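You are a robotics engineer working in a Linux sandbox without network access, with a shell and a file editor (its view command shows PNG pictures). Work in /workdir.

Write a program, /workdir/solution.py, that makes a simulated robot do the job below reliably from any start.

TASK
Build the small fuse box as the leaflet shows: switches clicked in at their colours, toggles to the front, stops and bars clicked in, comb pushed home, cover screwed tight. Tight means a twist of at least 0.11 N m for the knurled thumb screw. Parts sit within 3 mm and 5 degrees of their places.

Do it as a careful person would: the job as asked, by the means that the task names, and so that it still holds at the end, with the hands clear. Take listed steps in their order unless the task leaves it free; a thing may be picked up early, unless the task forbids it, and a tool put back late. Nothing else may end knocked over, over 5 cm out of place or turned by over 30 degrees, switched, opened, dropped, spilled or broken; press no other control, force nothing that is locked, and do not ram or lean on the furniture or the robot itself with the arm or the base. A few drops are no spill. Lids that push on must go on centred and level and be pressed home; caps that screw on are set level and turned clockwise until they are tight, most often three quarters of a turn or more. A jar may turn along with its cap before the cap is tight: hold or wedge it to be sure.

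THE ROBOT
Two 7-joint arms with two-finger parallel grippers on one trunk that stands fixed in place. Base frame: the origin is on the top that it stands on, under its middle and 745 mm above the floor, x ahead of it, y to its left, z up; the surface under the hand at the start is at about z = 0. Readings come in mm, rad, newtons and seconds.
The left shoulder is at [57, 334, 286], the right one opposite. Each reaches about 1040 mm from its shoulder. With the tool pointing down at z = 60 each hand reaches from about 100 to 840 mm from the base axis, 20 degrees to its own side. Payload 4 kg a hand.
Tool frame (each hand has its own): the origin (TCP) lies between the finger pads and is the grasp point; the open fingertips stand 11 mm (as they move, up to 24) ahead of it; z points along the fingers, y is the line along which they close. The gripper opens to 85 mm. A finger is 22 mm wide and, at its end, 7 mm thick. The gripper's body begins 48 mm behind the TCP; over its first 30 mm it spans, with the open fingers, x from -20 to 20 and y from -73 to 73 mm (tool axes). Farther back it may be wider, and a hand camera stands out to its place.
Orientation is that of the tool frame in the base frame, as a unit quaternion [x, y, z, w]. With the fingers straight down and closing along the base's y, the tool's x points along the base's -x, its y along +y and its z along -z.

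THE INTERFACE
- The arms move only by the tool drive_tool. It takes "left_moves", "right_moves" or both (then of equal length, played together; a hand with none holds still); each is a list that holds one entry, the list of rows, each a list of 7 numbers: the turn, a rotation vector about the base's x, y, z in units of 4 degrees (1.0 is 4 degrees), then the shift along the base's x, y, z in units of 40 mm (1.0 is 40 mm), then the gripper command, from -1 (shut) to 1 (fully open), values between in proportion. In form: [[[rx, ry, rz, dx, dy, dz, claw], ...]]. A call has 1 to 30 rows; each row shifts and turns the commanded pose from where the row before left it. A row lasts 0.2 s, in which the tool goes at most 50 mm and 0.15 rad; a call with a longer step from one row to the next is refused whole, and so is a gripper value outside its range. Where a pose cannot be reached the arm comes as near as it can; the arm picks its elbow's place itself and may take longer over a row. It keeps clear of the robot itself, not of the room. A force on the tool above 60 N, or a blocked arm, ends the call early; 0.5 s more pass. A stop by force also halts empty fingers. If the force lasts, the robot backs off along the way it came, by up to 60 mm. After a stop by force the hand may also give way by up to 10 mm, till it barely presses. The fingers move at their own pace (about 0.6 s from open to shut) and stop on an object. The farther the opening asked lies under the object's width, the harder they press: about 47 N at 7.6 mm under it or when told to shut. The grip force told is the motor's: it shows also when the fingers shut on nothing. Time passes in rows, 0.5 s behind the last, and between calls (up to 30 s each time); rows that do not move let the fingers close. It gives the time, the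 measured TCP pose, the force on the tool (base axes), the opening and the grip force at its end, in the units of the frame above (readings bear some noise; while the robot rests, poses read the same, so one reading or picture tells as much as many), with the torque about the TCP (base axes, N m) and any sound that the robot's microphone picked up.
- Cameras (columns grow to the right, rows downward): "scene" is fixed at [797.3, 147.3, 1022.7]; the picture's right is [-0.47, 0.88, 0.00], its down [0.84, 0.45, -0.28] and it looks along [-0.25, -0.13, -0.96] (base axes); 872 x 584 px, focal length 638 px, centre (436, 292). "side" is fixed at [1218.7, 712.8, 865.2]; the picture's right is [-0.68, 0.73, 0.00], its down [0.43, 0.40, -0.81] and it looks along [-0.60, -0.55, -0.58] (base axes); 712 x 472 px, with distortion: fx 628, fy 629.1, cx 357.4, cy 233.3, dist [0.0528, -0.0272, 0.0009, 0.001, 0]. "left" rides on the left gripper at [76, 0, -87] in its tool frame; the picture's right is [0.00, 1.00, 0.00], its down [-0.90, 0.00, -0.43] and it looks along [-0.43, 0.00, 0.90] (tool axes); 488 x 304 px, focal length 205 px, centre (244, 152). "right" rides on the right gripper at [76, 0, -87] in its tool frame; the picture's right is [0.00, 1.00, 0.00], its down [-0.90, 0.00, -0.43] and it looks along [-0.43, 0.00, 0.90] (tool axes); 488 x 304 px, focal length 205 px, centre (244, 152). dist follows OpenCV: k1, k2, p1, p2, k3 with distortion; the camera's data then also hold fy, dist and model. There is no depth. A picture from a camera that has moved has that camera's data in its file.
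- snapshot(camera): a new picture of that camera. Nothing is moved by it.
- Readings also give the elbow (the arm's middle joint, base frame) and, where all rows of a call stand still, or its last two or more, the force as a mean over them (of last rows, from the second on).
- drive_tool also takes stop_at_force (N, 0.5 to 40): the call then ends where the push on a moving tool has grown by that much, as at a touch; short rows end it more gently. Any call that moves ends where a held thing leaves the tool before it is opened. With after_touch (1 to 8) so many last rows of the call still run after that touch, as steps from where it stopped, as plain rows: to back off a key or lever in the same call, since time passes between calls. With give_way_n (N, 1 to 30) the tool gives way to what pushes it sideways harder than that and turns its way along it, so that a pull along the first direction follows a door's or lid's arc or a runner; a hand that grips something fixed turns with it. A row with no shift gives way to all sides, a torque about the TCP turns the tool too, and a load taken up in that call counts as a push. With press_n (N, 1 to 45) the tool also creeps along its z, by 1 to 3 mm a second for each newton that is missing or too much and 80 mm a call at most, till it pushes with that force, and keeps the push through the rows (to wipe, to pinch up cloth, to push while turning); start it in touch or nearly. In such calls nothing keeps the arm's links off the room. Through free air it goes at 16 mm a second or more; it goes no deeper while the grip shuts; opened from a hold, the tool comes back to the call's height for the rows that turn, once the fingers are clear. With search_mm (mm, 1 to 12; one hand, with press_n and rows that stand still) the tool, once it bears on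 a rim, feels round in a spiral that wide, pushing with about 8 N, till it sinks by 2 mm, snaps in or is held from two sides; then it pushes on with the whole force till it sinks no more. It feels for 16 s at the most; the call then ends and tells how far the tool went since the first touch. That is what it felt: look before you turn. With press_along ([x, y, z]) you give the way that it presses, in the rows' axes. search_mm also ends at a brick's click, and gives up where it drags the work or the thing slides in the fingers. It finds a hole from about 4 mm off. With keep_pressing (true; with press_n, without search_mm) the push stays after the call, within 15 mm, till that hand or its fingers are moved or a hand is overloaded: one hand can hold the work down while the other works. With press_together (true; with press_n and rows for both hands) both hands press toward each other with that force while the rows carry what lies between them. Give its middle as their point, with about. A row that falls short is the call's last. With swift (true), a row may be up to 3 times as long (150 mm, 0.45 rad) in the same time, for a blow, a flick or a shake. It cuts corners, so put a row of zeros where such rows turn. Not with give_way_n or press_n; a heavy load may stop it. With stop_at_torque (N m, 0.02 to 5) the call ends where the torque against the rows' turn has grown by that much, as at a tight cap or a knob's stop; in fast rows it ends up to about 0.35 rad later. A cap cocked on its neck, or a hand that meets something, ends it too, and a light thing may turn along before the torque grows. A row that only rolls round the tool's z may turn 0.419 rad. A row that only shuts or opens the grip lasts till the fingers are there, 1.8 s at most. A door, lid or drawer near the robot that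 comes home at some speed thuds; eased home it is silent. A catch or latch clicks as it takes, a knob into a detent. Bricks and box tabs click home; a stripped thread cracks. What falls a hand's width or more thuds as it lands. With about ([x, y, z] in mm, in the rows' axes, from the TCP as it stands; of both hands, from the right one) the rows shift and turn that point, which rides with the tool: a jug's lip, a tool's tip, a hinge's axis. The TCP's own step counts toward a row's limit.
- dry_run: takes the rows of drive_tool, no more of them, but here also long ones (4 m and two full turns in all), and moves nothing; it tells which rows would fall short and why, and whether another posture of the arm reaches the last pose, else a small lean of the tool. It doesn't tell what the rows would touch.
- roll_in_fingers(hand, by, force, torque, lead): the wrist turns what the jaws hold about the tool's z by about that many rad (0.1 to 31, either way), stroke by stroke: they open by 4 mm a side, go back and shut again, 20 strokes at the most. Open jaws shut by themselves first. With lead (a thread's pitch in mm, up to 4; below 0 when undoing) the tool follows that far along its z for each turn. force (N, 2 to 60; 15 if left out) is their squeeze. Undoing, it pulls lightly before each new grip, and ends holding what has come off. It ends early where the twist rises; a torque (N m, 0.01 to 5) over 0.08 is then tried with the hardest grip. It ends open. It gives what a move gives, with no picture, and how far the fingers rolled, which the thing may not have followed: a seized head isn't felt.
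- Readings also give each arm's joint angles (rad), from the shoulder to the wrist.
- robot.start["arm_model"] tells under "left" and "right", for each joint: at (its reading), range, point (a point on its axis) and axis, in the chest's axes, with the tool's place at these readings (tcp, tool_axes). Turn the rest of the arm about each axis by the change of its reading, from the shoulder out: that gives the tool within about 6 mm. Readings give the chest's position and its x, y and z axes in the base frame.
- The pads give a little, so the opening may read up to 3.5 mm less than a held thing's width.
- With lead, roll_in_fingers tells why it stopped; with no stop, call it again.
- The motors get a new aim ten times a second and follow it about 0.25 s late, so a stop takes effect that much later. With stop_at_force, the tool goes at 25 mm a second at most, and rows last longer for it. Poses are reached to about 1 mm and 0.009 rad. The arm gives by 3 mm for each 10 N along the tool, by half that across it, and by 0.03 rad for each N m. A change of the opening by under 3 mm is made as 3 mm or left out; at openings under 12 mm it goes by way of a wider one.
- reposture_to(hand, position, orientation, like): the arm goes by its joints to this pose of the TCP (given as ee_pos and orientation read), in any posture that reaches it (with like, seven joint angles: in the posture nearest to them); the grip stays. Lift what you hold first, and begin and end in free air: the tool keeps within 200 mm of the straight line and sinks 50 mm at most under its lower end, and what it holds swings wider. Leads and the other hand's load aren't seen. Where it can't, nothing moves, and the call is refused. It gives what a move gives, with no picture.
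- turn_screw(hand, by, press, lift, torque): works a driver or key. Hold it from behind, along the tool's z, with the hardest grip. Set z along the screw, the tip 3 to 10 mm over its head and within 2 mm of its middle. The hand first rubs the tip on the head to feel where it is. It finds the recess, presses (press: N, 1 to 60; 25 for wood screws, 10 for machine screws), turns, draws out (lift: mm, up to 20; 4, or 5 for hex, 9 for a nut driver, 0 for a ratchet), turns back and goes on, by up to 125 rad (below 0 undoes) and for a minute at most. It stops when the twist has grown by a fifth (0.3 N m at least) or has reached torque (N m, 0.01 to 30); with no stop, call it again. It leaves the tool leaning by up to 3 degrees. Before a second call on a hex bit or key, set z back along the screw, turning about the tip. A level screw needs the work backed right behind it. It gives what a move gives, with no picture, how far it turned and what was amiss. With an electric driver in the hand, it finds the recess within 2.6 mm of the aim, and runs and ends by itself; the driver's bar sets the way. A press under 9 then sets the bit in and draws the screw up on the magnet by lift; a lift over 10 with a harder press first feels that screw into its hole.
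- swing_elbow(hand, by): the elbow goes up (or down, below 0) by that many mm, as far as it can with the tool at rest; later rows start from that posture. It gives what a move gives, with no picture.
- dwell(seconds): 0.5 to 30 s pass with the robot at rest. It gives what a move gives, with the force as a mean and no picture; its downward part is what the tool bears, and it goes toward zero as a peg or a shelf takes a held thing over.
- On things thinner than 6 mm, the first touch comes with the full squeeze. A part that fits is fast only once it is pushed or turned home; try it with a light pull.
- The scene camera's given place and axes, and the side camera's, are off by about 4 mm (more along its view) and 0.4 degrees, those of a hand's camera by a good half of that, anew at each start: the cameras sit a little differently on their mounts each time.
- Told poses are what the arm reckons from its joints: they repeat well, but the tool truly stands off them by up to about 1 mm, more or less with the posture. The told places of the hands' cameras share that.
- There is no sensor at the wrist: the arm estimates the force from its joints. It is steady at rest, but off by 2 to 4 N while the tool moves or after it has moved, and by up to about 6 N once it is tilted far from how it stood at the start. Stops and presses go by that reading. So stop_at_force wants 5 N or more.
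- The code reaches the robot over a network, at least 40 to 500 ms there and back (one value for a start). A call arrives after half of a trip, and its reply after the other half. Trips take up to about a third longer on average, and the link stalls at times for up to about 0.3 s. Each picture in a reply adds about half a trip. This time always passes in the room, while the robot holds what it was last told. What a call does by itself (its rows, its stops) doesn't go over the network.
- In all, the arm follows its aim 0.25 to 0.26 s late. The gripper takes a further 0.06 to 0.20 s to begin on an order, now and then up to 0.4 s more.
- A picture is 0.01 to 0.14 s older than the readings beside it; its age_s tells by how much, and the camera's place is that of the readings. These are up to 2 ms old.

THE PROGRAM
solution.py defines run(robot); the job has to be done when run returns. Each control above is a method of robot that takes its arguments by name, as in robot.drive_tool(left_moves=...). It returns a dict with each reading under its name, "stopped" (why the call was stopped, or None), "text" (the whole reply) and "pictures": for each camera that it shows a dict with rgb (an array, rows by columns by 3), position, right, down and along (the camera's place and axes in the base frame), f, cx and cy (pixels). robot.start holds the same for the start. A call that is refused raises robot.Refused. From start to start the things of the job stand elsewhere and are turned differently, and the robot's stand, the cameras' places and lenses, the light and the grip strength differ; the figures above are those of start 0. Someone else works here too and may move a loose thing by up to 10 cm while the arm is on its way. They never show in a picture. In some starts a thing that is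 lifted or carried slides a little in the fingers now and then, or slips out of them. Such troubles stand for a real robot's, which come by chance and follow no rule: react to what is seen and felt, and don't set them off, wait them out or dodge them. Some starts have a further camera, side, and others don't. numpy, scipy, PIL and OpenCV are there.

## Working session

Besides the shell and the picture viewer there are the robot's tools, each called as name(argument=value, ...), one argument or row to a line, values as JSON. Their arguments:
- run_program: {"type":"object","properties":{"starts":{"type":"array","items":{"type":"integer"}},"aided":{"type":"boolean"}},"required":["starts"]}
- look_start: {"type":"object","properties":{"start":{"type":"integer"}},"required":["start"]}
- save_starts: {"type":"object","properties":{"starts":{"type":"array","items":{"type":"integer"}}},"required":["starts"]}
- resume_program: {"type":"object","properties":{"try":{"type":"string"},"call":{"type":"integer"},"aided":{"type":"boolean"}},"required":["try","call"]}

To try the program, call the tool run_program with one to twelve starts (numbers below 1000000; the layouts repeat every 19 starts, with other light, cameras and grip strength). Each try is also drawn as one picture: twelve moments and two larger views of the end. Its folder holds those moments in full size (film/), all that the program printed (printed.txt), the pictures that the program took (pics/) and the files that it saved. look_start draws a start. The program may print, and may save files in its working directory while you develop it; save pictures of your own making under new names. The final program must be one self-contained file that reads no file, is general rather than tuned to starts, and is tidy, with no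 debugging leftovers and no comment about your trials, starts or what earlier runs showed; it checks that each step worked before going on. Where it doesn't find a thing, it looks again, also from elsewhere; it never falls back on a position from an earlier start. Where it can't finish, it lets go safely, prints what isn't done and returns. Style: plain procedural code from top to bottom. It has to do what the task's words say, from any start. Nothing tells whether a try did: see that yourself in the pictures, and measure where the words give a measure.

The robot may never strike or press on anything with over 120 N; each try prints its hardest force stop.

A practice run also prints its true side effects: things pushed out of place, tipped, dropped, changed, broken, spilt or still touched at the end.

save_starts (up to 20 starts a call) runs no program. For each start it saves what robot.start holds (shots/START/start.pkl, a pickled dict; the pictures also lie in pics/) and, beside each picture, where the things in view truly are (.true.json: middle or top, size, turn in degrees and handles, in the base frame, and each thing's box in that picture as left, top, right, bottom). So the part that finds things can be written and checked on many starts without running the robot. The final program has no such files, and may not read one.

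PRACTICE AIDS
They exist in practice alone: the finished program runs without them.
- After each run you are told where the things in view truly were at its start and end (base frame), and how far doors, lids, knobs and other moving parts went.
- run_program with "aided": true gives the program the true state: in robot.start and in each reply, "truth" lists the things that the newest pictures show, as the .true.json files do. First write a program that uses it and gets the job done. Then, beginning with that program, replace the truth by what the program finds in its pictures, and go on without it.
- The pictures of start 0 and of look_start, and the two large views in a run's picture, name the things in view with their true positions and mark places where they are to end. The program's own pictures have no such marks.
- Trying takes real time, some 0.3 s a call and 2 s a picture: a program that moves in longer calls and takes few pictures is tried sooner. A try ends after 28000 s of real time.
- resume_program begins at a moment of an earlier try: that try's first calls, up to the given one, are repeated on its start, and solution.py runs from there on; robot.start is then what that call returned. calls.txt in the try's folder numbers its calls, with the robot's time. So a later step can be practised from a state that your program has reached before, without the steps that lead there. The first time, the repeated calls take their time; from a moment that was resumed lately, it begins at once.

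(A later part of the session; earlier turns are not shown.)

```bash
cd /workdir && cat src/50_planning.py src/60_handling.py
```

```text
# ---------------------------------------------------------------- planning

LIFT, LET_GO, OVER_ALL = 115.0, 4.0, 260.0
ROOMS = ((16, 5, 0.0), (9, 2, 0.4), (6, 0, 1.5))  # spare opening, margin round the fingers, cost


def hover(pose, height=LIFT):
    return shift(z=height) @ pose


def backed_off(pose, distance):
    """The tool pose drawn back as steeply upward as it can without moving along the fingers' closing line."""
    return shift(*distance * unit([0, 0, 1] - pose[2, 1] * pose[:3, 1])) @ pose


@cache
def hand_outline(width):
    return np.r_[outline_points(shape_of(gripper_blocks(min(width, OPEN))), 3.5), WRIST_OUTLINE]


def grounds_for(thing):
    """Height maps of what stands round a thing, one for each margin."""
    return [height_map(surroundings(thing), margin) for _, margin, _ in ROOMS]


def room_for(pose, width, grounds):
    """How much wider than the thing the fingers can open at this tool pose, and what that tightness costs."""
    for (spare, _, cost), ground in zip(ROOMS, grounds):
        tests = [(pose, width), (pose, width + spare)] + [(backed_off(pose, 25), width + spare)] * int(abs(pose[2, 1]) > 0.1)
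        if all(clearance(ground, apply(place, hand_outline(round(wide)))) > 0.2 for place, wide in tests):
            return spare, cost
    return 0, np.inf


def effort(pose, width, grounds):
    """What it costs each hand to hold a thing at this tool pose; infinite where it can't."""
    lean = np.degrees(np.arccos(np.clip(-pose[2, 2], -1, 1)))
    if lean > 62 or abs(pose[2, 1]) > 0.6:
        return np.full(2, np.inf)
    strains = np.array([max(posture_for(hand, place)[1] for place in (pose, hover(pose))) for hand in HANDS])
    return strains + lean / 40 + (room_for(pose, width, grounds)[1] if strains.min() < np.inf else 0)


def efforts(kind, pose, grounds, seating=False):
    """The efforts of all grips on a thing at this pose, for each hand."""
    return np.array([effort(pose @ grip.pose, grip.width, grounds) if grip.seats or not seating else [np.inf] * 2
                     for grip in kind.grips])


def seats_for(kind, seat):
    """The ways in which a thing fits its seat on the base."""
    return [seat @ about_z(angle) for angle in range(0, 360, kind.period)]


def with_first_turn(kind, costs):
    """The costs of the ways to seat a thing, given that a screw is turned on to the next way before it is let go."""
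    return np.maximum(costs, np.roll(costs, 1, axis=0)) if kind is KINDS["screw"] else np.array(costs)


def seating_efforts(kind, seat, grounds):
    exact = grounds[-1:] * len(ROOMS)
    costs = [efforts(kind, state.base.pose @ way, exact, True) for way in seats_for(kind, seat)]
    return with_first_turn(kind, costs).min(axis=0)


def free_poses(kind, grounds):
    """Poses in which a thing can be put down on free parts of the mat."""
    room = cv2.distanceTransform(np.uint8(np.abs(grounds[0] - MAT_TOP) < 0.6), cv2.DIST_L2, 3)
    poses = []
    for _ in range(9):
        place = cv2.minMaxLoc(room)[3]
        cv2.circle(room, place, 70, 0, -1)
        spot_pose = placed(state.bench, [*(place - MAP_ORIGIN), MAT_TOP])
        poses += [spot_pose @ about_z(angle) @ rest @ shift(*-kind.middle)
                  for angle in range(0, 360, 45) for rest in kind.rests]
    return [pose for pose in poses if np.abs(height_at(grounds[0], apply(pose, kind.outline)) - MAT_TOP).max() < 0.6]


def detours(kind, seat, grounds):
    """Poses to put a thing down in, the efforts of the grips there, and what remains to do from each."""
    poses, seating = free_poses(kind, grounds), seating_efforts(kind, seat, grounds)
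    taking, leaving = [np.reshape([efforts(kind, hover(pose, gap), grounds) for pose in poses], (-1, *seating.shape))
                       for gap in (0, LET_GO)]
    upright = 7.0 if kind is KINDS["screw"] else 2.0
    risk, onward = np.array([upright if pose[2, 2] > 0.9 else 3.0 for pose in poses]), seating
    for _ in range(3):
        remaining = (taking + onward).min(axis=(1, 2), initial=np.inf) + risk
        onward = np.minimum(seating, (leaving + remaining[:, None, None]).min(axis=0, initial=np.inf))
    return poses, onward, remaining


def choose_grip(thing, seat):
    """The best way to take a thing up on its way to its seat: cost, hand and grip.

    Of the poses in which the thing looks the same, it is given the one that goes with the grip.
    """
    kind, grounds = thing.kind, grounds_for(thing)
    poses = seats_for(kind, untwisted(kind, thing.pose))
    gaps = [[[gap_between(tool(hand), hover(pose @ grip.pose)) for hand in HANDS] for grip in kind.grips]
            for pose in poses]
    here = np.array([efforts(kind, pose, grounds) for pose in poses]) + np.minimum(0.004 * np.sum(gaps, axis=3), 0.5)
    here += [[0.4 * is_parked(hand) + 0.6 * sum(grip is one for one in thing.failed) for hand in HANDS]
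             for grip in kind.grips]
    costs = here + seating_efforts(kind, seat, grounds)
    if costs.min() > 3.4 and here.min() < np.inf:
        costs = here + detours(kind, seat, grounds)[1]
    pose, grip, hand = np.unravel_index(costs.argmin(), costs.shape)
    thing.pose = poses[pose]
    return costs.min(), HANDS[hand], kind.grips[grip]


def rough_grip(thing):
    """The tool's pose in the held thing's frame; a slide or a slight swing since it was gripped is left out."""
    return thing.grip.pose if gap_between(inverse(thing.hold), thing.grip.pose)[1] < 6 else inverse(thing.hold)


def choose_seat(hand, seat):
    """Of the ways in which the held thing fits its seat, the best that the hand can reach; None if there is none."""
    thing, ways = state.held, seats_for(state.held.kind, seat)
    grounds, poses = grounds_for(thing)[-1:] * len(ROOMS), [state.base.pose @ way @ rough_grip(thing) for way in ways]
    costs = with_first_turn(thing.kind, [effort(pose, thing.grip.width, grounds)[HANDS.index(hand)] for pose in poses])
    costs += [0.002 * gap_between(pose, tool(hand))[1] for pose in poses]
    return ways[np.argmin(costs)] if min(costs) < np.inf and thing.grip.seats else None


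def joint_travel(hand, goal):
    angles = posture_for(hand, goal)[0]
    return np.inf if angles is None else np.abs(angles - joints(hand)).sum()


def choose_rest(hand, seat):
    """Where to put the held thing down so as to take it up better: its pose and the tool's."""
    thing, grounds = state.held, grounds_for(state.held)
    poses, _, remaining = detours(thing.kind, seat, grounds)
    for grip in (rough_grip(thing), thing.grip.pose):
        costs = [effort(hover(pose, LET_GO) @ grip, thing.grip.width, grounds)[HANDS.index(hand)] + min(rest, 30)
                 + 0.05 * joint_travel(hand, hover(pose) @ grip) for pose, rest in zip(poses, remaining)]
        if min(costs, default=np.inf) < np.inf:
            return poses[np.argmin(costs)], poses[np.argmin(costs)] @ grip
    return thing.origin, thing.origin @ thing.grip.pose


def way_room(hand, poses, ground, outline):
    """How far the hand stays over everything while it goes by its joints from pose to pose."""
    postures = [posture_for(hand, pose)[0] for pose in poses]
    if any(angles is None for angles in postures):
        return -np.inf
    return min(clearance(ground, apply(chain(hand, start + (end - start) * part)[0], outline))
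               for start, end in zip(postures, postures[1:]) for part in np.linspace(0.05, 0.95, 16))


def plan_way(hand, goal):
    """Poses to pass by the joints, from straight over the tool's place to straight over the goal."""
    start, ground, outline = tool(hand), height_map(surroundings(), 8), hand_outline(round(state.width[hand]))
    if state.held:
        outline = np.r_[hand_outline(round(opening(hand))), apply(state.held.hold, state.held.kind.outline)]
    best = (-np.inf, [start, goal])
    for height in range(100, 420, 30):
        first, last = [raised(pose, max(pose[2, 3], height)) for pose in (start, goal)]
        first, last = [high if posture_for(hand, high)[1] < 2 else low for high, low in zip((first, last), best[1][::len(best[1]) - 1])]
        middle = shift(*(first[:3, 3] + last[:3, 3]) / 2)
        for stops in ([], [placed(first, middle[:3, 3])], [placed(last, middle[:3, 3])], [placed(first, last[:3, 3])],
                      [placed(last, first[:3, 3])]):
            if all(posture_for(hand, pose)[1] < 2 for pose in stops):
                room = way_room(hand, [first, *stops, last], ground, outline)
                best = max(best, (room, [first, *stops, last]), key=lambda pair: pair[0])
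                if room > 15:
                    return best[1]
    log("  TIGHT WAY", best[0])  #DBG
    return best[1]


def parking(hand):
    side = 1 if hand == "left" else -1
    return shift(*state.arms[hand].shoulder[:2]) @ about_z(35 * side) @ shift(480, 0, 380) @ about_z(90 * side) @ POINT_DOWN


def is_parked(hand):
    return gap_between(tool(hand), parking(hand))[0] < 30


def views_of(hand, target, count, distance):
    """Tool poses, well apart, from which a hand's camera looks down at the target."""
    ground, views = height_map(surroundings(), 15), []
    for aside in (0, 70):
        aim = target + aside * unit((state.arms[hand].shoulder - target) * [1, 1, 0])
        for lean in (0, 20):
            away = about_z(heading(target - state.arms[hand].shoulder)) @ about_y(-lean)
            for angle in range(0, 360, 15):
                pose = away @ about_z(angle) @ POINT_DOWN
                pose = placed(pose, aim - apply(pose @ state.lens, [0, 0, distance]))
                if clearance(ground, apply(pose, hand_outline(OPEN))) > 20:
                    views.append((posture_for(hand, pose)[1] + aside / 200 + lean / 60, pose))
    views, chosen = [view for view in views if view[0] < 2], []
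    while views and len(chosen) < count:
        chosen.append(min(views, key=lambda view: view[0] - sum(
            np.sqrt(gap_between(view[1], pose)[1] / 90) for pose in chosen))[1])
    return chosen
# ---------------------------------------------------------------- moving about and looking round

DOWN = np.array([0.0, 0.0, -1.0])


def travel(hand, goal, alone=True):
    """Bring a hand over everything to a pose in free air, with the other arm out of its way."""
    if alone:
        park(other(hand))
    distance, angle = gap_between(tool(hand), goal)
    state.aim[hand] = tool(hand)
    if distance > 30 or angle > 12:
        first, *stops = plan_way(hand, goal)
        if first[2, 3] > tool(hand)[2, 3] + 2:
            move(hand, first, step=25)
        if not all(reposture(hand, pose) for pose in stops):
            log("  STRAIGHT WAY")  #DBG
            move(hand, raised(tool(hand), OVER_ALL), raised(goal, OVER_ALL), step=25)
        if state.held and CHANCE.random() < TEST.get("drop_way", 0): test_drop(hand)  #DBG
    return gap_between(tool(hand), hover(goal, tool(hand)[2, 3] - goal[2, 3]))[0] < 35 and settle(hand, goal, step=25)


def test_drop(hand):  #DBG
    log("  TEST DROP", state.held.name)  #DBG
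    thing, state.held = state.held, None  #DBG
    settle(hand, shift(*CHANCE.normal(size=2) * TEST.get("scatter", 25)) @ tool(hand))  #DBG
    drive(hand, [shift(*CHANCE.normal(size=2) * 12) @ state.aim[hand]], min(OPEN, thing.grip.width + 20))  #DBG
    state.held = thing  #DBG
    raise Dropped  #DBG
#DBG
#DBG
def park(hand):
    if not is_parked(hand):
        travel(hand, parking(hand), alone=False)


def lower(hand, goal):
    """Go gently to a goal among other things. False where the hand meets something on the way."""
    state.aim[hand] = tool(hand)
    return not move(hand, goal, stop_at_force=10)["stopped"]


def rise(hand, height):
    """Straight up to this height, gently at first."""
    start = state.aim[hand]
    gentle = raised(start, min(height, start[2, 3] + 24))
    drive(hand, between(start, gentle, 6) + between(gentle, raised(start, height), 15))


def survey():
    """With both arms out of the way, check where everything is and search for what isn't there."""
    for hand in HANDS:
        park(hand)
    picture = look("scene")
    expect(picture, surroundings())
    check_base(picture)
    expect(picture, surroundings(*state.things[1:]))
    for thing in state.things[1:]:
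        if thing.pose is not None:
            pose, share = refine(picture, thing, thing.pose)
            moved = gap_between(pose @ shift(*thing.kind.middle), thing.pose @ shift(*thing.kind.middle))[0]
            if share < LEAST_SHARE or likeness(picture, thing.kind, pose) < 0.03 or moved > 6:
                log("  gone", thing.name, share, likeness(picture, thing.kind, pose), moved)  #DBG
                lose(thing)
    spot_missing(picture)
    log("survey: missing", [thing.name for thing in state.things if thing.pose is None])  #DBG


def hand_for(place):
    return min(HANDS, key=lambda hand: np.linalg.norm(state.arms[hand].shoulder - place) + 200 * is_parked(hand))


def inspect(place, things):
    """Search round a place for these things with a hand's camera, from three sides."""
    hand = hand_for(place)
    park(other(hand))
    set_fingers(hand, OPEN)
    pictures = [look(hand) for pose in views_of(hand, np.r_[place[:2], 30], 3, 260) if travel(hand, pose)]
    log("inspect", place, [thing.name for thing in things], len(pictures))  #DBG
    for picture in pictures:
        expect(picture, surroundings())
    for thing in things if len(pictures) > 1 else ():
        spot_tumbled(pictures, thing, place)


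def look_again(thing):
    lose(thing)
    inspect(thing.last, [thing])


def search(name, setbacks):
    """Look for what has gone from its place: from afar, then where it was last seen, and after setbacks all over."""
    survey()
    for thing in state.things:
        if thing.name == name and setbacks > 3:
            lose(thing)
    missing = [thing for thing in state.things if thing.pose is None and thing.name != "holder"]
    places = [thing.last for thing in missing if thing.last is not None]
    while places:
        place = places[0]
        inspect(place, [thing for thing in missing if thing.pose is None and thing.last is not None
                        and np.linalg.norm((thing.last - place)[:2]) < 100])
        places = [one for one in places if np.linalg.norm((one - place)[:2]) >= 100]
    for x in (0, -280, 280) if setbacks > 1 else ():
        wanted = [thing for thing in missing if thing.pose is None and thing.name == name]
        if wanted:
            inspect(apply(state.bench, [x, 0, 0]), wanted)


def calibrate(hand):
    """Find how a hand's camera sits on its mount, from views of the base from three sides."""
    base = state.base
    pictures = [look(hand) for pose in views_of(hand, apply(base.pose, [0, 0, 20]), 3, 290) if travel(hand, pose)]
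    if len(pictures) < 3:
        return False
    state.mount[hand] = np.eye(4)
    expect(pictures[0], surroundings())
    expect(pictures[0], surroundings(base))
    pose, share = fit(pictures, base.kind.shape, polish(pictures[0], base.kind, base.pose)[1], [6, 6, 0.05, 0.01, 0.01, 3],
                      surroundings(base), [2.5] * 3 + [0.3] * 3, (12, 9, 6, 4, 3, 2, 1.5, 1.5))
    log("calibrated", hand, state.mount[hand][:3, 3], np.degrees(turn_vector(state.mount[hand])), "share", share, "base", pose[:3, 3], heading(pose[:3, 0]))  #DBG
    if share > SURE_SHARE:
        base.pose = pose
    return share > SURE_SHARE


# ---------------------------------------------------------------- taking up and putting down

def let_go(pose):
    """Open the fingers just wide enough and draw the hand up. The thing is then at this pose."""
    thing, hand, state.held = state.held, state.held.hand, None
    spare = room_for(tool(hand), thing.grip.width, grounds_for(thing))[0]
    set_fingers(hand, min(OPEN, max(thing.grip.width, opening(hand)) + max(spare, 6)))
    thing.pose = pose
    rise(hand, tool(hand)[2, 3] + LIFT)


def pick_up(hand, thing, grip):
    """From over the thing: look once more from near by, grip it and lift it."""
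    grasp, height = thing.pose @ grip.pose, tool(hand)[2, 3]
    wide = min(OPEN, grip.width + room_for(grasp, grip.width, grounds_for(thing))[0])
    set_fingers(hand, wide)
    depth = apply(thing.pose, thing.kind.outline)[:, 2].max() - apply(grasp, hand_outline(round(grip.width)))[:, 2].min()
    settle(hand, raised(backed_off(grasp, depth + 12), height))
    clear = lower(hand, backed_off(grasp, depth + 12))
    if clear:
        pose, share = refine(look(hand), thing, thing.pose)
        moved = gap_between(pose @ grip.pose, grasp)
        log("  near", (pose @ grip.pose - grasp)[:3, 3], moved[1], "share", share, "wide", wide)  #DBG
        clear = share > LEAST_SHARE and moved[0] < 6 and moved[1] < 6
    if clear:
        thing.pose, grasp = pose, pose @ grip.pose
        settle(hand, backed_off(grasp, depth + 10))
        clear = lower(hand, grasp) and gap_between(tool(hand), grasp)[0] < 2.5
        reached = tool(hand)
        if not clear: log("  blocked", (reached - grasp)[:3, 3], force(hand))  #DBG
    if clear:
        set_fingers(hand, 0)
        log("  gripped", opening(hand), "F", force(hand), "err", (tool(hand) - grasp)[:3, 3])  #DBG
        clear = grip.width - 5 < opening(hand) < grip.width + 3
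        if not clear:
            set_fingers(hand, wide)
    if not clear:
        thing.failed.append(grip)
        move(hand, backed_off(state.aim[hand], 10), step=6)
        rise(hand, height)
        return False
    slid = (inverse(grasp) @ tool(hand))[:3, 3] * [1, 0, 1]
    thing.origin, thing.hand, thing.grip, thing.failed, thing.fast = thing.pose, hand, grip, [], False
    thing.hold = thing.taken = inverse(grip.pose @ shift(*slid))
    lose(thing)
    state.held = thing
    state.heard.clear()
    rise(hand, height)
    return True


def put_down(seat):
    """Set the held thing down on a free part of the mat, so that it can be taken up better."""
    thing, hand = state.held, state.held.hand
    pose, goal = choose_rest(hand, seat)
    log("put down at", apply(pose, thing.kind.middle), heading(pose[:3, 0]), "z row", pose[2, :3], "tool z", goal[:3, 2] * 90)  #DBG
    if not travel(hand, hover(goal)):
        goal = raised(tool(hand), goal[2, 3])
    fingers = apply(goal, hand_outline(round(thing.grip.width)))[:, 2].min()
    lower(hand, hover(goal, max(-1.5, MAT_TOP + 0.5 - fingers)))
    let_go(placed(pose, pose[:3, 3] + (apply(tool(hand) @ thing.hold, thing.kind.middle)
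                                       - apply(pose, thing.kind.middle)) * [1, 1, 0]))


def after_drop():
    """Note where the held thing was lost, and draw the hand out."""
    thing, hand, state.held = state.held, state.held.hand, None
    thing.last, thing.fast = apply(tool(hand) @ thing.hold, thing.kind.middle), has_snapped()
    log("DROPPED", thing.name, thing.last, "kit", apply(inverse(state.base.pose), thing.last), state.heard)  #DBG
    state.aim[hand] = tool(hand)
    rise(hand, max(tool(hand)[2, 3], 190))
```

```bash
cd /workdir && cat src/65_fasten.py src/70_job.py
```

```text
# ---------------------------------------------------------------- fastening

def seated_tool(way):
    """The tool pose that has the held thing in its seat."""
    return state.base.pose @ way @ inverse(state.held.hold)


def bring_over(seat, gap, aside=0.0):
    """Bring the held thing down to this gap over its seat, so far aside along the rail. Gives the way it fits, or None."""
    hand = state.held.hand
    for _ in range(3):
        way = choose_seat(hand, seat)
        if way is None or not travel(hand, hover(seated_tool(way))):
            break
        if CHANCE.random() < TEST.get("drop_seat", 0): test_drop(hand)  #DBG
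        planned, picture = seated_tool(way), look(hand)
        if not (check_hold(picture) and check_base(picture)):
            break
        goal = seated_tool(way)
        if gap_between(goal, planned)[0] > 20 or gap_between(goal, planned)[1] > 5:
            continue
        offset = shift(*aside * state.base.pose[:3, 0])
        settle(hand, offset @ raised(goal, tool(hand)[2, 3]))
        if lower(hand, offset @ hover(goal, gap)) and check_base(look(hand)):
            log("  lined up", (seated_tool(way) - goal)[:3, 3], gap_between(seated_tool(way), goal)[1])  #DBG
            if max(gap_between(seated_tool(way), goal)) < 4:
                return way
        rise(hand, goal[2, 3] + LIFT)
    return None


def has_snapped():
    return "snap" in "".join(state.heard)


def push(hand, way, most, rest):
    """Push on in short steps, giving way to the sides, till something snaps or the force is reached."""
    trace = []  #DBG
    for _ in range(14):
        felt = force(hand) - rest
        along = -felt @ way
        trace.append(f"{tool(hand)[:3, 3] @ way:.1f}:{along:.0f}")  #DBG
        if along > most or has_snapped():
            break
        if move(hand, shift(*(4 * way + 0.25 * (felt + along * way) * (along > 6))) @ state.aim[hand])["stopped"]:
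            break
    log("  push", *trace, state.heard, felt)  #DBG
    move(hand, tool(hand))


def feel_in(seated, rim, has_taken):
    """Lower the held thing past a rim so far over its seat; where it doesn't go in, try again round about."""
    hand = state.held.hand
    for x, y in sorted(grid(1.4, 1.4, 0.7), key=np.linalg.norm)[:13]:
        aim = shift(*state.base.pose[:3, :2] @ [x, y]) @ seated
        settle(hand, hover(aim, rim + 5))
        move(hand, hover(aim, rim - 4.5), step=3)
        log("  feel", x, y, (tool(hand) - seated)[:3, 3], force(hand))  #DBG
        if tool(hand)[2, 3] < seated[2, 3] + rim - 2 and has_taken(aim):
            return True
        move(hand, raised(state.aim[hand], aim[2, 3] + rim + 5), step=6)
    return False


def sinks_home(seated):
    lower(state.held.hand, hover(seated, -2))
    log("  felt in", (tool(state.held.hand) - seated)[:3, 3], force(state.held.hand))  #DBG
    return tool(state.held.hand)[2, 3] < seated[2, 3] + 3.5


def starts_thread(seated):
    """Press the held screw lightly into its hole and turn it; a light pull tells whether the thread has taken."""
    hand = state.held.hand
    lower(hand, hover(seated, -5))
    log("  felt in", (tool(hand) - seated)[:3, 3], force(hand))  #DBG
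    pressed, axis = hover(tool(hand), -2), shift(*(tool(hand) @ state.held.hold)[:3, 3])
    drive(hand, [axis @ about_z(-angle) @ inverse(axis) @ pressed for angle in np.linspace(0, FIRST_TURN, 6)])
    turned = tool(hand)
    move(hand, hover(turned, 4.5))
    taken = tool(hand)[2, 3] < turned[2, 3] + 1.5
    log("  thread", taken, (turned - seated)[:3, 3], "pulled", (tool(hand) - turned)[:3, 3], force(hand))  #DBG
    move(hand, turned if taken else state.aim[hand])
    return taken


def is_at(thing, seat, leeway=(3, 3, 3), angle=5):
    """Whether a thing is no farther from a seat than the leeway along each axis of the kit, and no more askew."""
    pose = inverse(state.base.pose) @ thing.pose
    return any((np.abs((pose - way)[:3] @ np.r_[thing.kind.middle, 1]) < leeway).all() and gap_between(pose, way)[1] < angle
               for way in seats_for(thing.kind, seat))


def sits_at(thing, seat, leeway=(2, 2, 2), angle=4):
    """Check in pictures, from where the hand is or else from other sides, that a thing sits at a seat."""
    place = apply(state.base.pose @ seat, thing.kind.middle)
    hand = hand_for(place)
    for view in range(3):
        if view and not all(travel(hand, pose) for pose in views_of(hand, place, 2, 240)[view - 1:view]):
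            continue
        picture, thing.pose, thing.views = look(hand), state.base.pose @ seat, []
        if check_base(picture):
            thing.pose, share = fit([picture], thing.kind.shape, state.base.pose @ seat, [2, 2, 0.4, 0.5, 0.5, 2],
                                    surroundings(thing), pivot=shift(*thing.kind.middle))
            log("  sits", (inverse(state.base.pose @ seat) @ thing.pose)[:3, 3], gap_between(state.base.pose @ seat, thing.pose)[1], "share", share)  #DBG
            if share > (LEAST_SHARE if thing.fast else SURE_SHARE) and is_at(thing, seat, leeway, angle):
                return True
    return False


def build_in(thing, seat):
    """If the thing is seen in its seat, it counts as a piece of the base from now on."""
    if not sits_at(thing, seat):
        return False
    state.base.kind = built_kind(state.base.kind.blocks + [(seat @ pose, *rest) for pose, *rest in thing.kind.blocks])
    state.things = [one for one in state.things if one is not thing]
    state.built.append((thing.name, seat))  #DBG
    return True


def click_in(seat):
    """Press the held switch, stop or bar into its seat till it clicks."""
    thing, hand = state.held, state.held.hand
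    aside = 0.0 if "bar" in thing.name else 2.5 * (np.sign(seat[0, 3]) if "stop" in thing.name else 1)
    for attempt in range(3):
        way = bring_over(seat, 12, aside)
        if way is None:
            return
        seated = shift(*0.1 * aside * state.base.pose[:3, 0]) @ seated_tool(way)
        settle(hand, hover(seated, 10))
        rest = force(hand)
        lower(hand, hover(seated, 1))
        log("  down", (tool(hand) - seated)[:3, 3], force(hand) - rest)  #DBG
        if tool(hand)[2, 3] < seated[2, 3] + 4:
            push(hand, DOWN, 44 + 4 * attempt, rest)
        thing.fast = has_snapped() or not lower(hand, hover(tool(hand), 15))
        if thing.fast:
            return let_go(state.base.pose @ way)
        rise(hand, seated[2, 3] + LIFT)


def check_click(thing, seat):
    return thing.fast and is_at(thing, seat) and build_in(thing, seat)


def lay_on_ribs(seat):
    """Lay the held comb on its ribs, in front of the switches."""
    hand, way = state.held.hand, bring_over(seat, 12)
    if way is None:
        return
    seated = seated_tool(way)
    if TEST.get("comb_off"): seated = shift(*TEST.pop("comb_off") * state.base.pose[:3, 0]) @ hover(seated, 9)  #DBG
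    settle(hand, hover(seated, 10))
    lower(hand, hover(seated, -1.5))
    if check_hold(look(hand)):
        return let_go(state.base.pose @ way)
    rise(hand, seated[2, 3] + LIFT)


def is_on_ribs(comb, aside=3):
    return is_at(comb, shift(COMB_X, COMB_Y - 13, RIB_TOP), (aside, 17, 1.5), 6)


def check_comb(hand, comb):
    """Measure where the comb lies in front of the switches. False unless it lies flat between its guides."""
    picture = look(hand)
    check_base(picture)
    lose(comb)
    fits = [refine(picture, comb, state.base.pose @ shift(COMB_X, COMB_Y - short, RIB_TOP)) for short in range(0, 28, 4)]
    comb.pose, share = max(fits, key=lambda pair: pair[1])
    log("  comb lies", (inverse(state.base.pose) @ comb.pose)[:3, 3] - [COMB_X, COMB_Y, RIB_TOP], np.degrees(turn_vector(inverse(state.base.pose) @ comb.pose)), "share", share)  #DBG
    if share < 0.7 or not is_on_ribs(comb, 1.8):
        look_again(comb)
    return comb.pose is not None and is_on_ribs(comb)


def push_home(comb, seat):
    """Push the comb along its ribs into the switches, with the tips of the shut fingers."""
    hand, seat = hand_for(middle_of(comb)), shift(y=COMB_PUSH) @ seat
    if not (is_on_ribs(comb) and check_comb(hand, comb)):
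        return False
    poses = [state.base.pose @ seat @ shift(2.5, -22.5, 2.5) @ about_z(angle) @ POINT_DOWN @ shift(z=-fingertip(0))
             for angle in (90, -90)]
    home = min(poses, key=lambda pose: posture_for(hand, pose)[1] + gap_between(pose, tool(hand))[1] / 300)
    way = state.base.pose[:3, 1]
    start = shift(*-32 * way) @ home
    set_fingers(hand, 0)
    if travel(hand, hover(start)) and lower(hand, start):
        settle(hand, start)
        move(hand, shift(*0.5 * way) @ home, step=3)
        log("  comb", (tool(hand) - home)[:3, 3], force(hand), state.heard)  #DBG
        move(hand, shift(*-6 * way) @ home)
    rise(hand, home[2, 3] + LIFT)
    set_fingers(hand, OPEN)
    return check_comb(hand, comb) and is_at(comb, seat, (2, 2, 2)) and build_in(comb, seat)


def slip_in(seat):
    """Lower the held cover over the switches, or start the held screw in its hole."""
    hand = state.held.hand
    rim, has_taken = (SCREW_DROP, starts_thread) if state.held.name == "screw" else (COVER_DROP, sinks_home)
    for _ in range(2):
        way = bring_over(seat, rim + 13)
        if way is None:
            return
        seated = seated_tool(way)
        if feel_in(seated, rim, has_taken):
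            return let_go(state.base.pose @ way)
        rise(hand, seated[2, 3] + LIFT)


def check_cover(thing, seat):
    return is_at(thing, seat) and build_in(thing, seat)


def tighten(hand, grasp):
    """Turn the screw between the open fingers clockwise, stroke by stroke, till they slip on it. False if they never do."""
    twists = []
    for _ in range(60):
        set_fingers(hand, 0)
        if not 17 < opening(hand) < 26:
            break
        drive(hand, [hover(grasp, -1) @ about_z(angle) for angle in (-10, 10, 30)])
        lag = 30 - np.degrees(turn_vector(inverse(grasp) @ tool(hand))[2])
        twists.append((state.readings[hand + "_ft_torque"][2] + lag / 2.2) / 2)
        log("  stroke", len(twists), state.readings[hand + "_ft_torque"][2], lag, force(hand), opening(hand))  #DBG
        grasp = shift(*0.08 * force(hand)[:2]) @ grasp
        set_fingers(hand, 28)
        if len(twists) > 12 and np.mean(twists[-3:]) > np.median(twists[:-3]) + 0.16:
            return True
        drive(hand, [grasp @ about_z(angle) for angle in (10, -10, -30)])
    set_fingers(hand, 28)
    return False


def turn_tight(thing, seat):
    """Screw in the thumb screw that stands in its hole."""
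    if not is_at(thing, shift(z=-THREAD / 2) @ seat, (3, 3, THREAD), 20):
        return False
    tight = shift(z=-THREAD) @ seat
    grasps = [(hand, state.base.pose @ tight @ shift(z=15) @ about_z(flip) @ POINT_DOWN @ shift(z=-fingertip(22)))
              for hand in HANDS for flip in (0, 180)]
    hand, grasp = min(grasps, key=lambda pair: 0.4 * is_parked(pair[0]) + gap_between(pair[1], tool(pair[0]))[1] / 500
                      + max(posture_for(pair[0], pair[1] @ about_z(angle))[1] for angle in range(-30, 31, 15)))
    set_fingers(hand, 28)
    if not (travel(hand, hover(grasp, 50)) and (sits_at(thing, seat) or sits_at(thing, tight))):
        return False
    grasp = shift(*(thing.pose - grasp)[:2, 3]) @ grasp
    slipped = travel(hand, hover(grasp, 50)) and settle(hand, hover(grasp, 28)) and lower(hand, grasp) \
        and settle(hand, grasp @ about_z(-30)) and tighten(hand, grasp)
    move(hand, raised(grasp, tool(hand)[2, 3]))
    rise(hand, grasp[2, 3] + 50)
    return slipped and build_in(thing, tight)


def known(name):
    return [thing for thing in state.things if thing.name == name and thing.pose is not None]


def install(name, seat, bring_in, finish):
    """Fetch a thing of this name, by way of the mat where it needs another grip, bring it into its seat and finish it."""
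    seen, chosen, looks, setbacks = None, None, 0, 0
    log("=====", name, "cpu", time.process_time(), "MB", resource.getrusage(resource.RUSAGE_SELF).ru_maxrss // 1000)  #DBG
    for _ in range(80):
        if any(finish(thing, seat) for thing in known(name)):
            return True
        things = known(name)
        loose = [] if any(thing.fast for thing in things) else [one for one in things if one is chosen] or things
        plans = [(*choose_grip(thing, seat), thing) for thing in loose]
        cost, hand, grip, thing = min(plans, key=lambda plan: plan[0], default=(np.inf, None, None, None))
        if cost == np.inf:
            log("no plan", len(things))  #DBG
            setbacks += 1
            if setbacks > 4:
                break
            look_again(thing) if thing and setbacks % 2 else search(name, setbacks)
            continue
        above = hover(thing.pose @ grip.pose)
        distance, angle = gap_between(tool(hand), above)
        log("plan", hand, "cost", cost, "grip", grip.width, grip.seats, "tool", above[:3, 3], heading(above[:3, 0]), "lean", np.degrees(np.arccos(-above[2, 2] * 0.999999)))  #DBG
        if seen is not thing or distance > 30 or angle > 15:
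            looks += 1
            seen = thing if looks % 6 and travel(hand, above) and locate(hand, thing) else None
            if seen is None:
                look_again(thing)
            continue
        seen, chosen, looks = None, thing, 0
        try:
            if not pick_up(hand, thing, grip):
                look_again(thing)
                continue
            setbacks = 0
            if check_hold(look(hand)):
                bring_in(seat)
            if state.held:
                put_down(seat)
        except Dropped:
            after_drop()
            search(name, 0)
    return False
# ---------------------------------------------------------------- the job

STEPS = [*[(colour + " switch", shift(x, RAIL_Y, RAIL_TOP - NOTCH), click_in, check_click)
           for (colour, _), x in zip(SWITCH_ROW, SWITCH_X)],
         *[("end stop", shift(94.4 * end, RAIL_Y, RAIL_TOP - NOTCH), click_in, check_click) for end in (-1, 1)],
         ("blue bar", shift(-POCKET_X, POCKET_Y, PLATE_TOP), click_in, check_click),
         ("green bar", shift(POCKET_X, POCKET_Y, PLATE_TOP), click_in, check_click),
         ("comb", shift(COMB_X, COMB_Y - COMB_PUSH, RIB_TOP), lay_on_ribs, push_home),
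         ("cover", shift(0, 0, PLATE_TOP), slip_in, check_cover),
         *[("screw", shift(POST_X * end, RAIL_Y, PLATE_TOP + COVER_TOP - SCREW_DROP), slip_in, turn_tight)
           for end in (-1, 1)]]


def get_ready(robot):
    """Clear the view, find the mat and everything on it, and learn how the cameras sit."""
    take_over(robot)
    state.lens = inverse(tool("left")) @ picture_of(robot.start["pictures"]["left"], "left").told
    state.mount, state.mat_tones = {camera: np.eye(4) for camera in ("scene", *HANDS)}, {}
    state.things = [SimpleNamespace(name=name, kind=KINDS[name], pose=None, last=None, former=[], views=[], failed=[],
                                    fast=False) for name in ["base", *[step[0] for step in STEPS], "holder", "holder"]]
    state.base = state.things[0]
    for hand in HANDS:
        reposture(hand, parking(hand))
    for _ in range(3):
        picture = look("scene")
        state.bench = find_bench(picture)
        if state.bench is None:
            continue
        for thing in state.things:
            thing.pose = None
        spot_missing(picture, [1e6])
        seen_at = state.base.pose
        if seen_at is not None and all(calibrate(hand) for hand in HANDS[::-1]):
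            correction = state.base.pose @ inverse(seen_at)
            state.mount["scene"] = inverse(picture.told) @ correction @ camera_pose(picture)
            log("scene correction", (state.base.pose - seen_at)[:3, 3])  #DBG
            fit([picture], state.base.kind.shape, state.base.pose, np.full(6, 1e-3), [], [4] * 3 + [0.2] * 3, (3, 2, 1.5))
            state.bench = find_bench(picture)
            for thing in state.things[1:]:
                thing.pose = None
            spot_missing(picture)
            log("ready: missing", [thing.name for thing in state.things if thing.pose is None])  #DBG
            return True
    return False


def run(robot):
    if "resume" in TEST:  #DBG
        exec(open("/workdir/dev/resume.py").read(), globals())  #DBG
        return resume(robot)  #DBG
    done = 0
    if get_ready(robot):
        while done < len(STEPS) and install(*STEPS[done]):
            done += 1
    for hand in HANDS:
        park(hand)
    log("END", done, "cpu", time.process_time())  #DBG
    look("scene")  #DBG
    print("Not done: " + ", ".join(step[0] for step in STEPS[done:]) if done < len(STEPS) else "The fuse box is built.")
```

```bash
cd /workdir && cat dev/R.py dev/t33.py dev/t34.py dev/sum.py dev/resume.py dev/t18.py dev/lint.py; du -sh runs; df -h . | tail -1
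```

```text
"""offline replay from dump.pkl"""
from D import *
import time
def records(run):
    out=[]
    with open(run+'/dump.pkl','rb') as f:
        while True:
            try: out.append(pickle.load(f))
            except EOFError: return out
def rundir(n,s): return f'/workdir/runs/{n:03d}_start{s}'
_kinds={}
def restore(rec,robot=None):
    if robot is None: robot=SimpleNamespace(start=pickle.load(open('/workdir/shots/0/start.pkl','rb')))
    take_over(robot)
    state.readings.update(rec['readings']); state.calls=rec['call']
    state.mount,state.mat_tones,state.bench,state.lens=dict(rec['mount']),dict(rec['mat_tones']),rec['bench'],rec['lens']
    state.width,state.aim,state.built=dict(rec['width']),dict(rec['aim']),list(rec['built'])
    state.things=[SimpleNamespace(**{'former':[],**t},kind=KINDS[t['name']],views=[]) for t in rec['things']];state.base=state.things[0]
    for t in state.things:
        if hasattr(t,'grip'): t.grip=min(t.kind.grips,key=lambda g:np.abs(g.pose-t.grip.pose).sum())
    state.held=([t for t,h in zip(state.things,rec['held']) if h]+[None])[0]
    key=len(rec['built'])
    if key:
        if key not in _kinds: _kinds[key]=built_kind(KINDS['base'].blocks+[(seat@p,*r) for n,seat in rec['built'] for p,*r in KINDS[n].blocks])
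        state.base.kind=_kinds[key]
    data=dict(rec['data'],rgb=cv2.imdecode(rec['jpg'],1))
    p=picture_of(data,rec['camera']);p.raw=data['rgb'];return p
def at(recs,call): return [r for r in recs if r['call']<=call][-1]
def overlay(p,W,s=2,others=[]):
    im=cv2.resize(p.raw,None,fx=s,fy=s,interpolation=cv2.INTER_CUBIC)
    for sh,q in W:
        for u,v in visible_edges(p,sh,q,others)[1]: im[int(v*s),int(u*s)]=(0,255,0);im[int(v*s),int(u*s)-1]=(255,0,255)
    return im
def log(*words):
    print(" ".join(f"{w:.2f}" if isinstance(w,(float,np.floating)) else np.array2string(w,precision=1,suppress_small=True,separator=",").replace(" ","") if isinstance(w,np.ndarray) else str(w) for w in words))
import L; L.log=log
from R import *
import sys
run,s,name=int(sys.argv[1]),int(sys.argv[2]),sys.argv[3];recs=records(rundir(run,s));last=int(sys.argv[4])
rs=[r for r in recs if r['call']<=last][-3:];ps=[restore(r) for r in rs]
t=[t for t in state.things if t.name==name and t.pose is None][0];ims=[]
for p in ps:
    expect(p,surroundings());tones=np.unique(t.kind.shape.colours)
    m=(p.known-p.misfit[np.r_[tones,tones+len(COLOURS)]].min(axis=0)>10).reshape(p.size[::-1])
    ims+=[p.raw,np.uint8(p.raw*0.4+m[...,None]*150)]
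show(ims[::2]+ims[1::2],3)
g=height_map(surroundings(t));G=tumbled_guesses(ps,t.kind,t.last,g);print(np.unique(G[:,:3,3].round(),axis=0).tolist(),t.last)
if len(sys.argv)>5: t0=time.process_time();spot_tumbled(ps,t,t.last);print(time.process_time()-t0,None if t.pose is None else inverse(state.base.pose)@t.pose)
# crops of inspect pictures round a base-frame point
from R import *
import sys
ims=[]
for run,s,P,last in eval(sys.argv[1]):
    recs=[r for r in records(rundir(run,s)) if r['call']<=last and r['camera']!='scene'][-3:]
    for r in recs:
        p=restore(r);u,v=project(p,np.array([P],float))[0]
        S=2.2;im=cv2.resize(p.raw,None,fx=S,fy=S,interpolation=cv2.INTER_CUBIC);u,v=int(np.clip(u,0,488)*S),int(np.clip(v,0,304)*S)
        k=np.pad(im,((400,400),(400,400),(0,0)))[v+400-125:v+400+125,u+400-125:u+400+125].copy();cv2.putText(k,f'{s}:{r["call"]}',(3,15),0,0.5,(255,0,0),1);ims.append(k)
show(ims,6)
# one summary per try: events out of the ordinary
import sys,glob,re,collections
run=int(sys.argv[1]);sits=collections.defaultdict(list)
for d in sorted(glob.glob(f'/workdir/runs/{run:03d}_*')):
    name='';ev=[];picks=collections.Counter();order=[]
    for l in open(d+'/log.txt'):
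        m=re.match(r'\[(\d+) (\d+)\] +(.*)',l)
        if not m: continue
        c,t=m[1],m[3]
        if t.startswith('====='): name=t[6:].split(' cpu')[0];order.append([name[:3],0,0,0,int(c)])
        elif t.startswith('sits'): sits[name.split()[-1]].append(float(t.split()[-1]))
        elif t.startswith('gripped'): order[-1][1]+=1
        elif t.startswith('feel '): order[-1][2]+=1
        elif t.startswith('stroke'): order[-1][3]+=1
        elif re.match(r'DROPPED|no plan|inspect|blocked|TIGHT|STRAIGHT|thread False|gone|\* .*(thud|crack|out of reach|stopped)',t): ev.append(f'{c}:{name[:3]}:'+(t[:14] if t[0]!='*' else re.search('thud|crack|out of reach|stopped',t)[0]).replace(' ','_'))
        elif t.startswith('END'): ev.append(t)
    print(d.split('start')[-1],' '.join(f'{n}{"x%d"%p if p!=1 else ""}{"f%d"%f if f>1 else ""}{"s%d"%s if s else ""}' for n,p,f,s,c in order if p!=1 or f>1 or s),'|',' '.join(ev[:30]),f'(+{len(ev)-30})' if len(ev)>30 else '')
for k,v in sits.items(): print(k,len(v),sorted(v)[:10])
def _restore(robot):
    import glob
    want, best = robot.start, (1e9,)
    for d in sorted(glob.glob(f"/workdir/runs/{TEST['resume']:03d}_*")):
        with open(d + '/dump.pkl', 'rb') as f:
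            try:
                while True:
                    rec = pickle.load(f)
                    r = rec['readings']
                    miss = abs(r['clock'] - want['clock']) + sum(np.abs(np.subtract(r[h + '_ee_pos'], want[h + '_ee_pos'])).sum() for h in HANDS)
                    if miss < best[0]: best = (miss, d, rec)
            except EOFError:
                pass
    print('record', best[0], best[1], best[2]['call'], best[2]['readings']['clock'], want['clock'])
    return best[1:]

def resume(robot):
    d, rec = _restore(robot)
    robot.start['arm_model'] = pickle.load(open('/workdir/shots/%d/start.pkl' % (int(d.split('start')[-1]) % 19), 'rb'))['arm_model']
    take_over(robot)
    state.calls = rec['call']
    state.mount, state.mat_tones, state.bench, state.lens = dict(rec['mount']), dict(rec['mat_tones']), rec['bench'], rec['lens']
    state.width, state.aim, state.built = dict(rec['width']), dict(rec['aim']), list(rec['built'])
    state.things = [SimpleNamespace(**{'former':[],**t}, kind=KINDS[t['name']], views=[]) for t in rec['things']]
    state.base = state.things[0]
    for t in state.things:
        if hasattr(t, 'grip'): t.grip = min(t.kind.grips, key=lambda g: np.abs(g.pose - t.grip.pose).sum())
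    state.held = ([t for t, h in zip(state.things, rec['held']) if h] + [None])[0]
    if state.built:
        state.base.kind = built_kind(KINDS['base'].blocks + [(seat @ p, *r) for n, seat in state.built for p, *r in KINDS[n].blocks])
    log('resumed', d, len(state.built))
    if 'experiment' in TEST:
        exec(open('/workdir/dev/' + TEST['experiment']).read(), globals())
        return experiment()
    done = len(state.built)
    while done < TEST.get('until', len(STEPS)) and install(*STEPS[done]):
        done += 1
    log('END', done, 'cpu', time.process_time())
    for hand in HANDS:
        park(hand)
    look('scene')
# plans from every rest of every small kind, at a few places
from V import *
def log(*a): pass
import L; L.log=log
rng=np.random.default_rng(1)
for d in DATA:
    s=num(d)
    if str(s) not in sys.argv: continue
    reset(s);W,B,T=truth(s);mk();state.held=None
    state.lens=state.cam_in_tool
    p=pic(sorted(glob.glob(d+f'/pics/*_scene.png'))[1])
    state.bench=find_bench(p);spot_missing(p)
    for k,(name,seat,*_) in enumerate(STEPS):
        th=[t for t in state.things if t.name==name][0]
        if k in eval(os.environ.get('K','(8,10,12,14,15)')):
          own=th.pose
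          for r,rest in enumerate([None]+th.kind.rests[1:]):
            if rest is None and own is None: continue
            g=grounds_for(th);cand=[q for q in free_poses(th.kind,g) if rest is not None and q[2,:3]@rest[2,:3]>.9]
            th.pose=own if rest is None else cand[rng.integers(len(cand))]
            out=[f'{s} {name} rest{r} {middle_of(th)[:2].round()}'];t=time.process_time()
            for leg in range(5):
                cost,hand,grip=choose_grip(th,seat)
                if cost==np.inf: out.append('INF');break
                lean=np.degrees(np.arccos(-(th.pose@grip.pose)[2,2]*.99999))
                state.held,th.grip,th.hold,p0,th.pose=th,grip,inverse(grip.pose),th.pose,None
                way=choose_seat(hand,seat)
                q=state.base.pose@way if way is not None else None
                if way is None: th.origin=p0;q=choose_rest(hand,seat)[0]
                out.append(f'{hand[0]}{cost:.1f} {lean:.0f}>{np.degrees(np.arccos(-(q@grip.pose)[2,2]*.99999)):.0f}'+('!' if way is not None else str(q[2,:3].round().astype(int)).replace(' ','')))
                state.held=None;th.pose=q
                if way is not None: break
            print(' '.join(out),f'{time.process_time()-t:.0f}s',flush=True)
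        state.base.kind=built_kind(state.base.kind.blocks+[(seat@p,*r) for p,*r in th.kind.blocks]);state.things=[x for x in state.things if x is not th]
import ast,builtins,sys
src=open('/workdir/solution.py').read();tree=ast.parse(src)
import symtable
top=symtable.symtable(src,'s','exec');names={s.get_name() for s in top.get_symbols() if s.is_assigned() or s.is_imported() or s.is_namespace()}
used=set()
def walk(t):
    for s in t.get_symbols():
        if s.is_referenced() and (s.is_global() or t is top):
            used.add(s.get_name())
            if s.get_name() not in names and not hasattr(builtins,s.get_name()): print('undefined',s.get_name(),'in',t.get_name())
        if t is not top and t.get_type()=='function' and s.is_local() and not s.is_referenced() and s.get_name() not in('_',) and not s.get_name().startswith('.') and not any(s.get_name() in [x.get_name() for x in c.get_symbols()] for c in t.get_children()): print('unused local',s.get_name(),'in',t.get_name())
    for c in t.get_children(): walk(c)
walk(top);print('unused globals',sorted(names-used-{'run'}))
print('long lines',[i+1 for i,l in enumerate(src.split('\n')) if len(l)>125 and '#DBG' not in l])
2.0G	runs
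/dev/vda        252G  3.7G   78G   5% /
```

```bash
cd /workdir && for f in runs/0{2,3}*/log.txt; do awk -v f=$f '/TEST DROP/{t=1;next} /DROPPED/{ if(!t) {print f, $0; print "     prev:", p2; print "     prev:", p1}; t=0} {p2=p1; p1=$0}' $f; done | cut -c1-220; grep -c SLID runs/03*/log.txt | tr '\n' ' '
```

```text
runs/024_start1/log.txt [407 615] DROPPED end stop [432.5,39.7,159.7] kit [19.5,-109.9,148.7] ['thud']
     prev: [406 609]   hold [-0.1,0.1,-0.2] [-0.,-0.1,0.] share 1.00 [100,22,20,32,16,16,13] w 47.90
     prev: [407 609]   * reposture_to stopped (left hand): the held thing left the tool; the commanded pose is now the measured  ['thud'] 
runs/034_start42/log.txt [650 1089] DROPPED cover [407.,-400.2,115.9] kit [309.3,-59.4,104.7] []
     prev: [649 1086]   gripped 60.00 F [0.3,1.6,-0.3] err [-0.,-0.1,-0.2]
     prev: [650 1086]   * drive_tool stopped in row 9 (right hand): the held thing left the tool; the commanded pose is now the [] 
runs/034_start51/log.txt [53 121] DROPPED red switch [469.9,144.9,163.2] kit [6.,244.5,152.3] ['thud']
     prev: [52 118]   hold [-0.3,-0.4,1.2] [-0.,-0.2,-0.] share 0.84 [80,83,26,20,16,16,17] w 44.80
     prev: [53 118]   * reposture_to stopped (left hand): the held thing left the tool; the commanded pose is now the measured  ['thud'] 
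runs/034_start51/log.txt [399 652] DROPPED end stop [403.6,186.9,39.] kit [-62.,286.6,27.7] []
     prev: [398 646]   hold [-1.7,0.7,2.8] [-0.,0.,0.] share 1.00 [81,100,75,46,30,34,30] w 48.10
     prev: [399 646]   * drive_tool stopped in row 3 (left hand): the held thing left the tool; the commanded pose is now the  [] 
runs/034_start51/log.txt [448 763] DROPPED end stop [353.3,140.6,140.3] kit [-110.8,239.6,129.5] ['thud']
     prev: [447 760]   gripped 48.10 F [-1.2,-0.1,1.2] err [-0.4,0.7,0.5]
     prev: [448 760]   * drive_tool stopped in row 11 (right hand): the held thing left the tool; the commanded pose is now th ['thud'] 
runs/037_start65/log.txt [171 348] DROPPED dark switch [495.3,257.5,169.1] kit [-35.9,-178.9,158.2] ['thud']
     prev: [170 346]   hold [0.1,-0.2,0.1] [-0.,-0.2,-0.] share 0.89 firm 0.72 px 0.12  w 44.60
     prev: [171 346]   * reposture_to stopped (left hand): the held thing left the tool; the commanded pose is now the measured  ['thud'] 
runs/037_start67/log.txt [354 654] DROPPED yellow switch [662.6,150.6,105.1] kit [-215.,-37.6,93.8] []
     prev: [353 652]   gripped 44.80 F [0.4,0.1,0.6] err [0.2,-0.3,0.2]
     prev: [354 652]   * drive_tool stopped in row 8 (left hand): the held thing left the tool; the commanded pose is now the  [] 
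runs/031_start2/log.txt:0 runs/034_start38/log.txt:0 runs/034_start41/log.txt:0 runs/034_start42/log.txt:0 runs/034_start44/log.txt:0 runs/034_start47/log.txt:0 runs/034_start51/log.txt:0 runs/034_start54/log.txt:0 runs/034_start56/log.txt:0 runs/035_start41/log.txt:0 runs/036_start41/log.txt:0 runs/037_start58/log.txt:0 runs/037_start59/log.txt:0 runs/037_start62/log.txt:0 runs/037_start64/log.txt:0 runs/037_start65/log.txt:1 runs/037_start67/log.txt:0 runs/037_start69/log.txt:0 runs/037_start72/log.txt:0 
```

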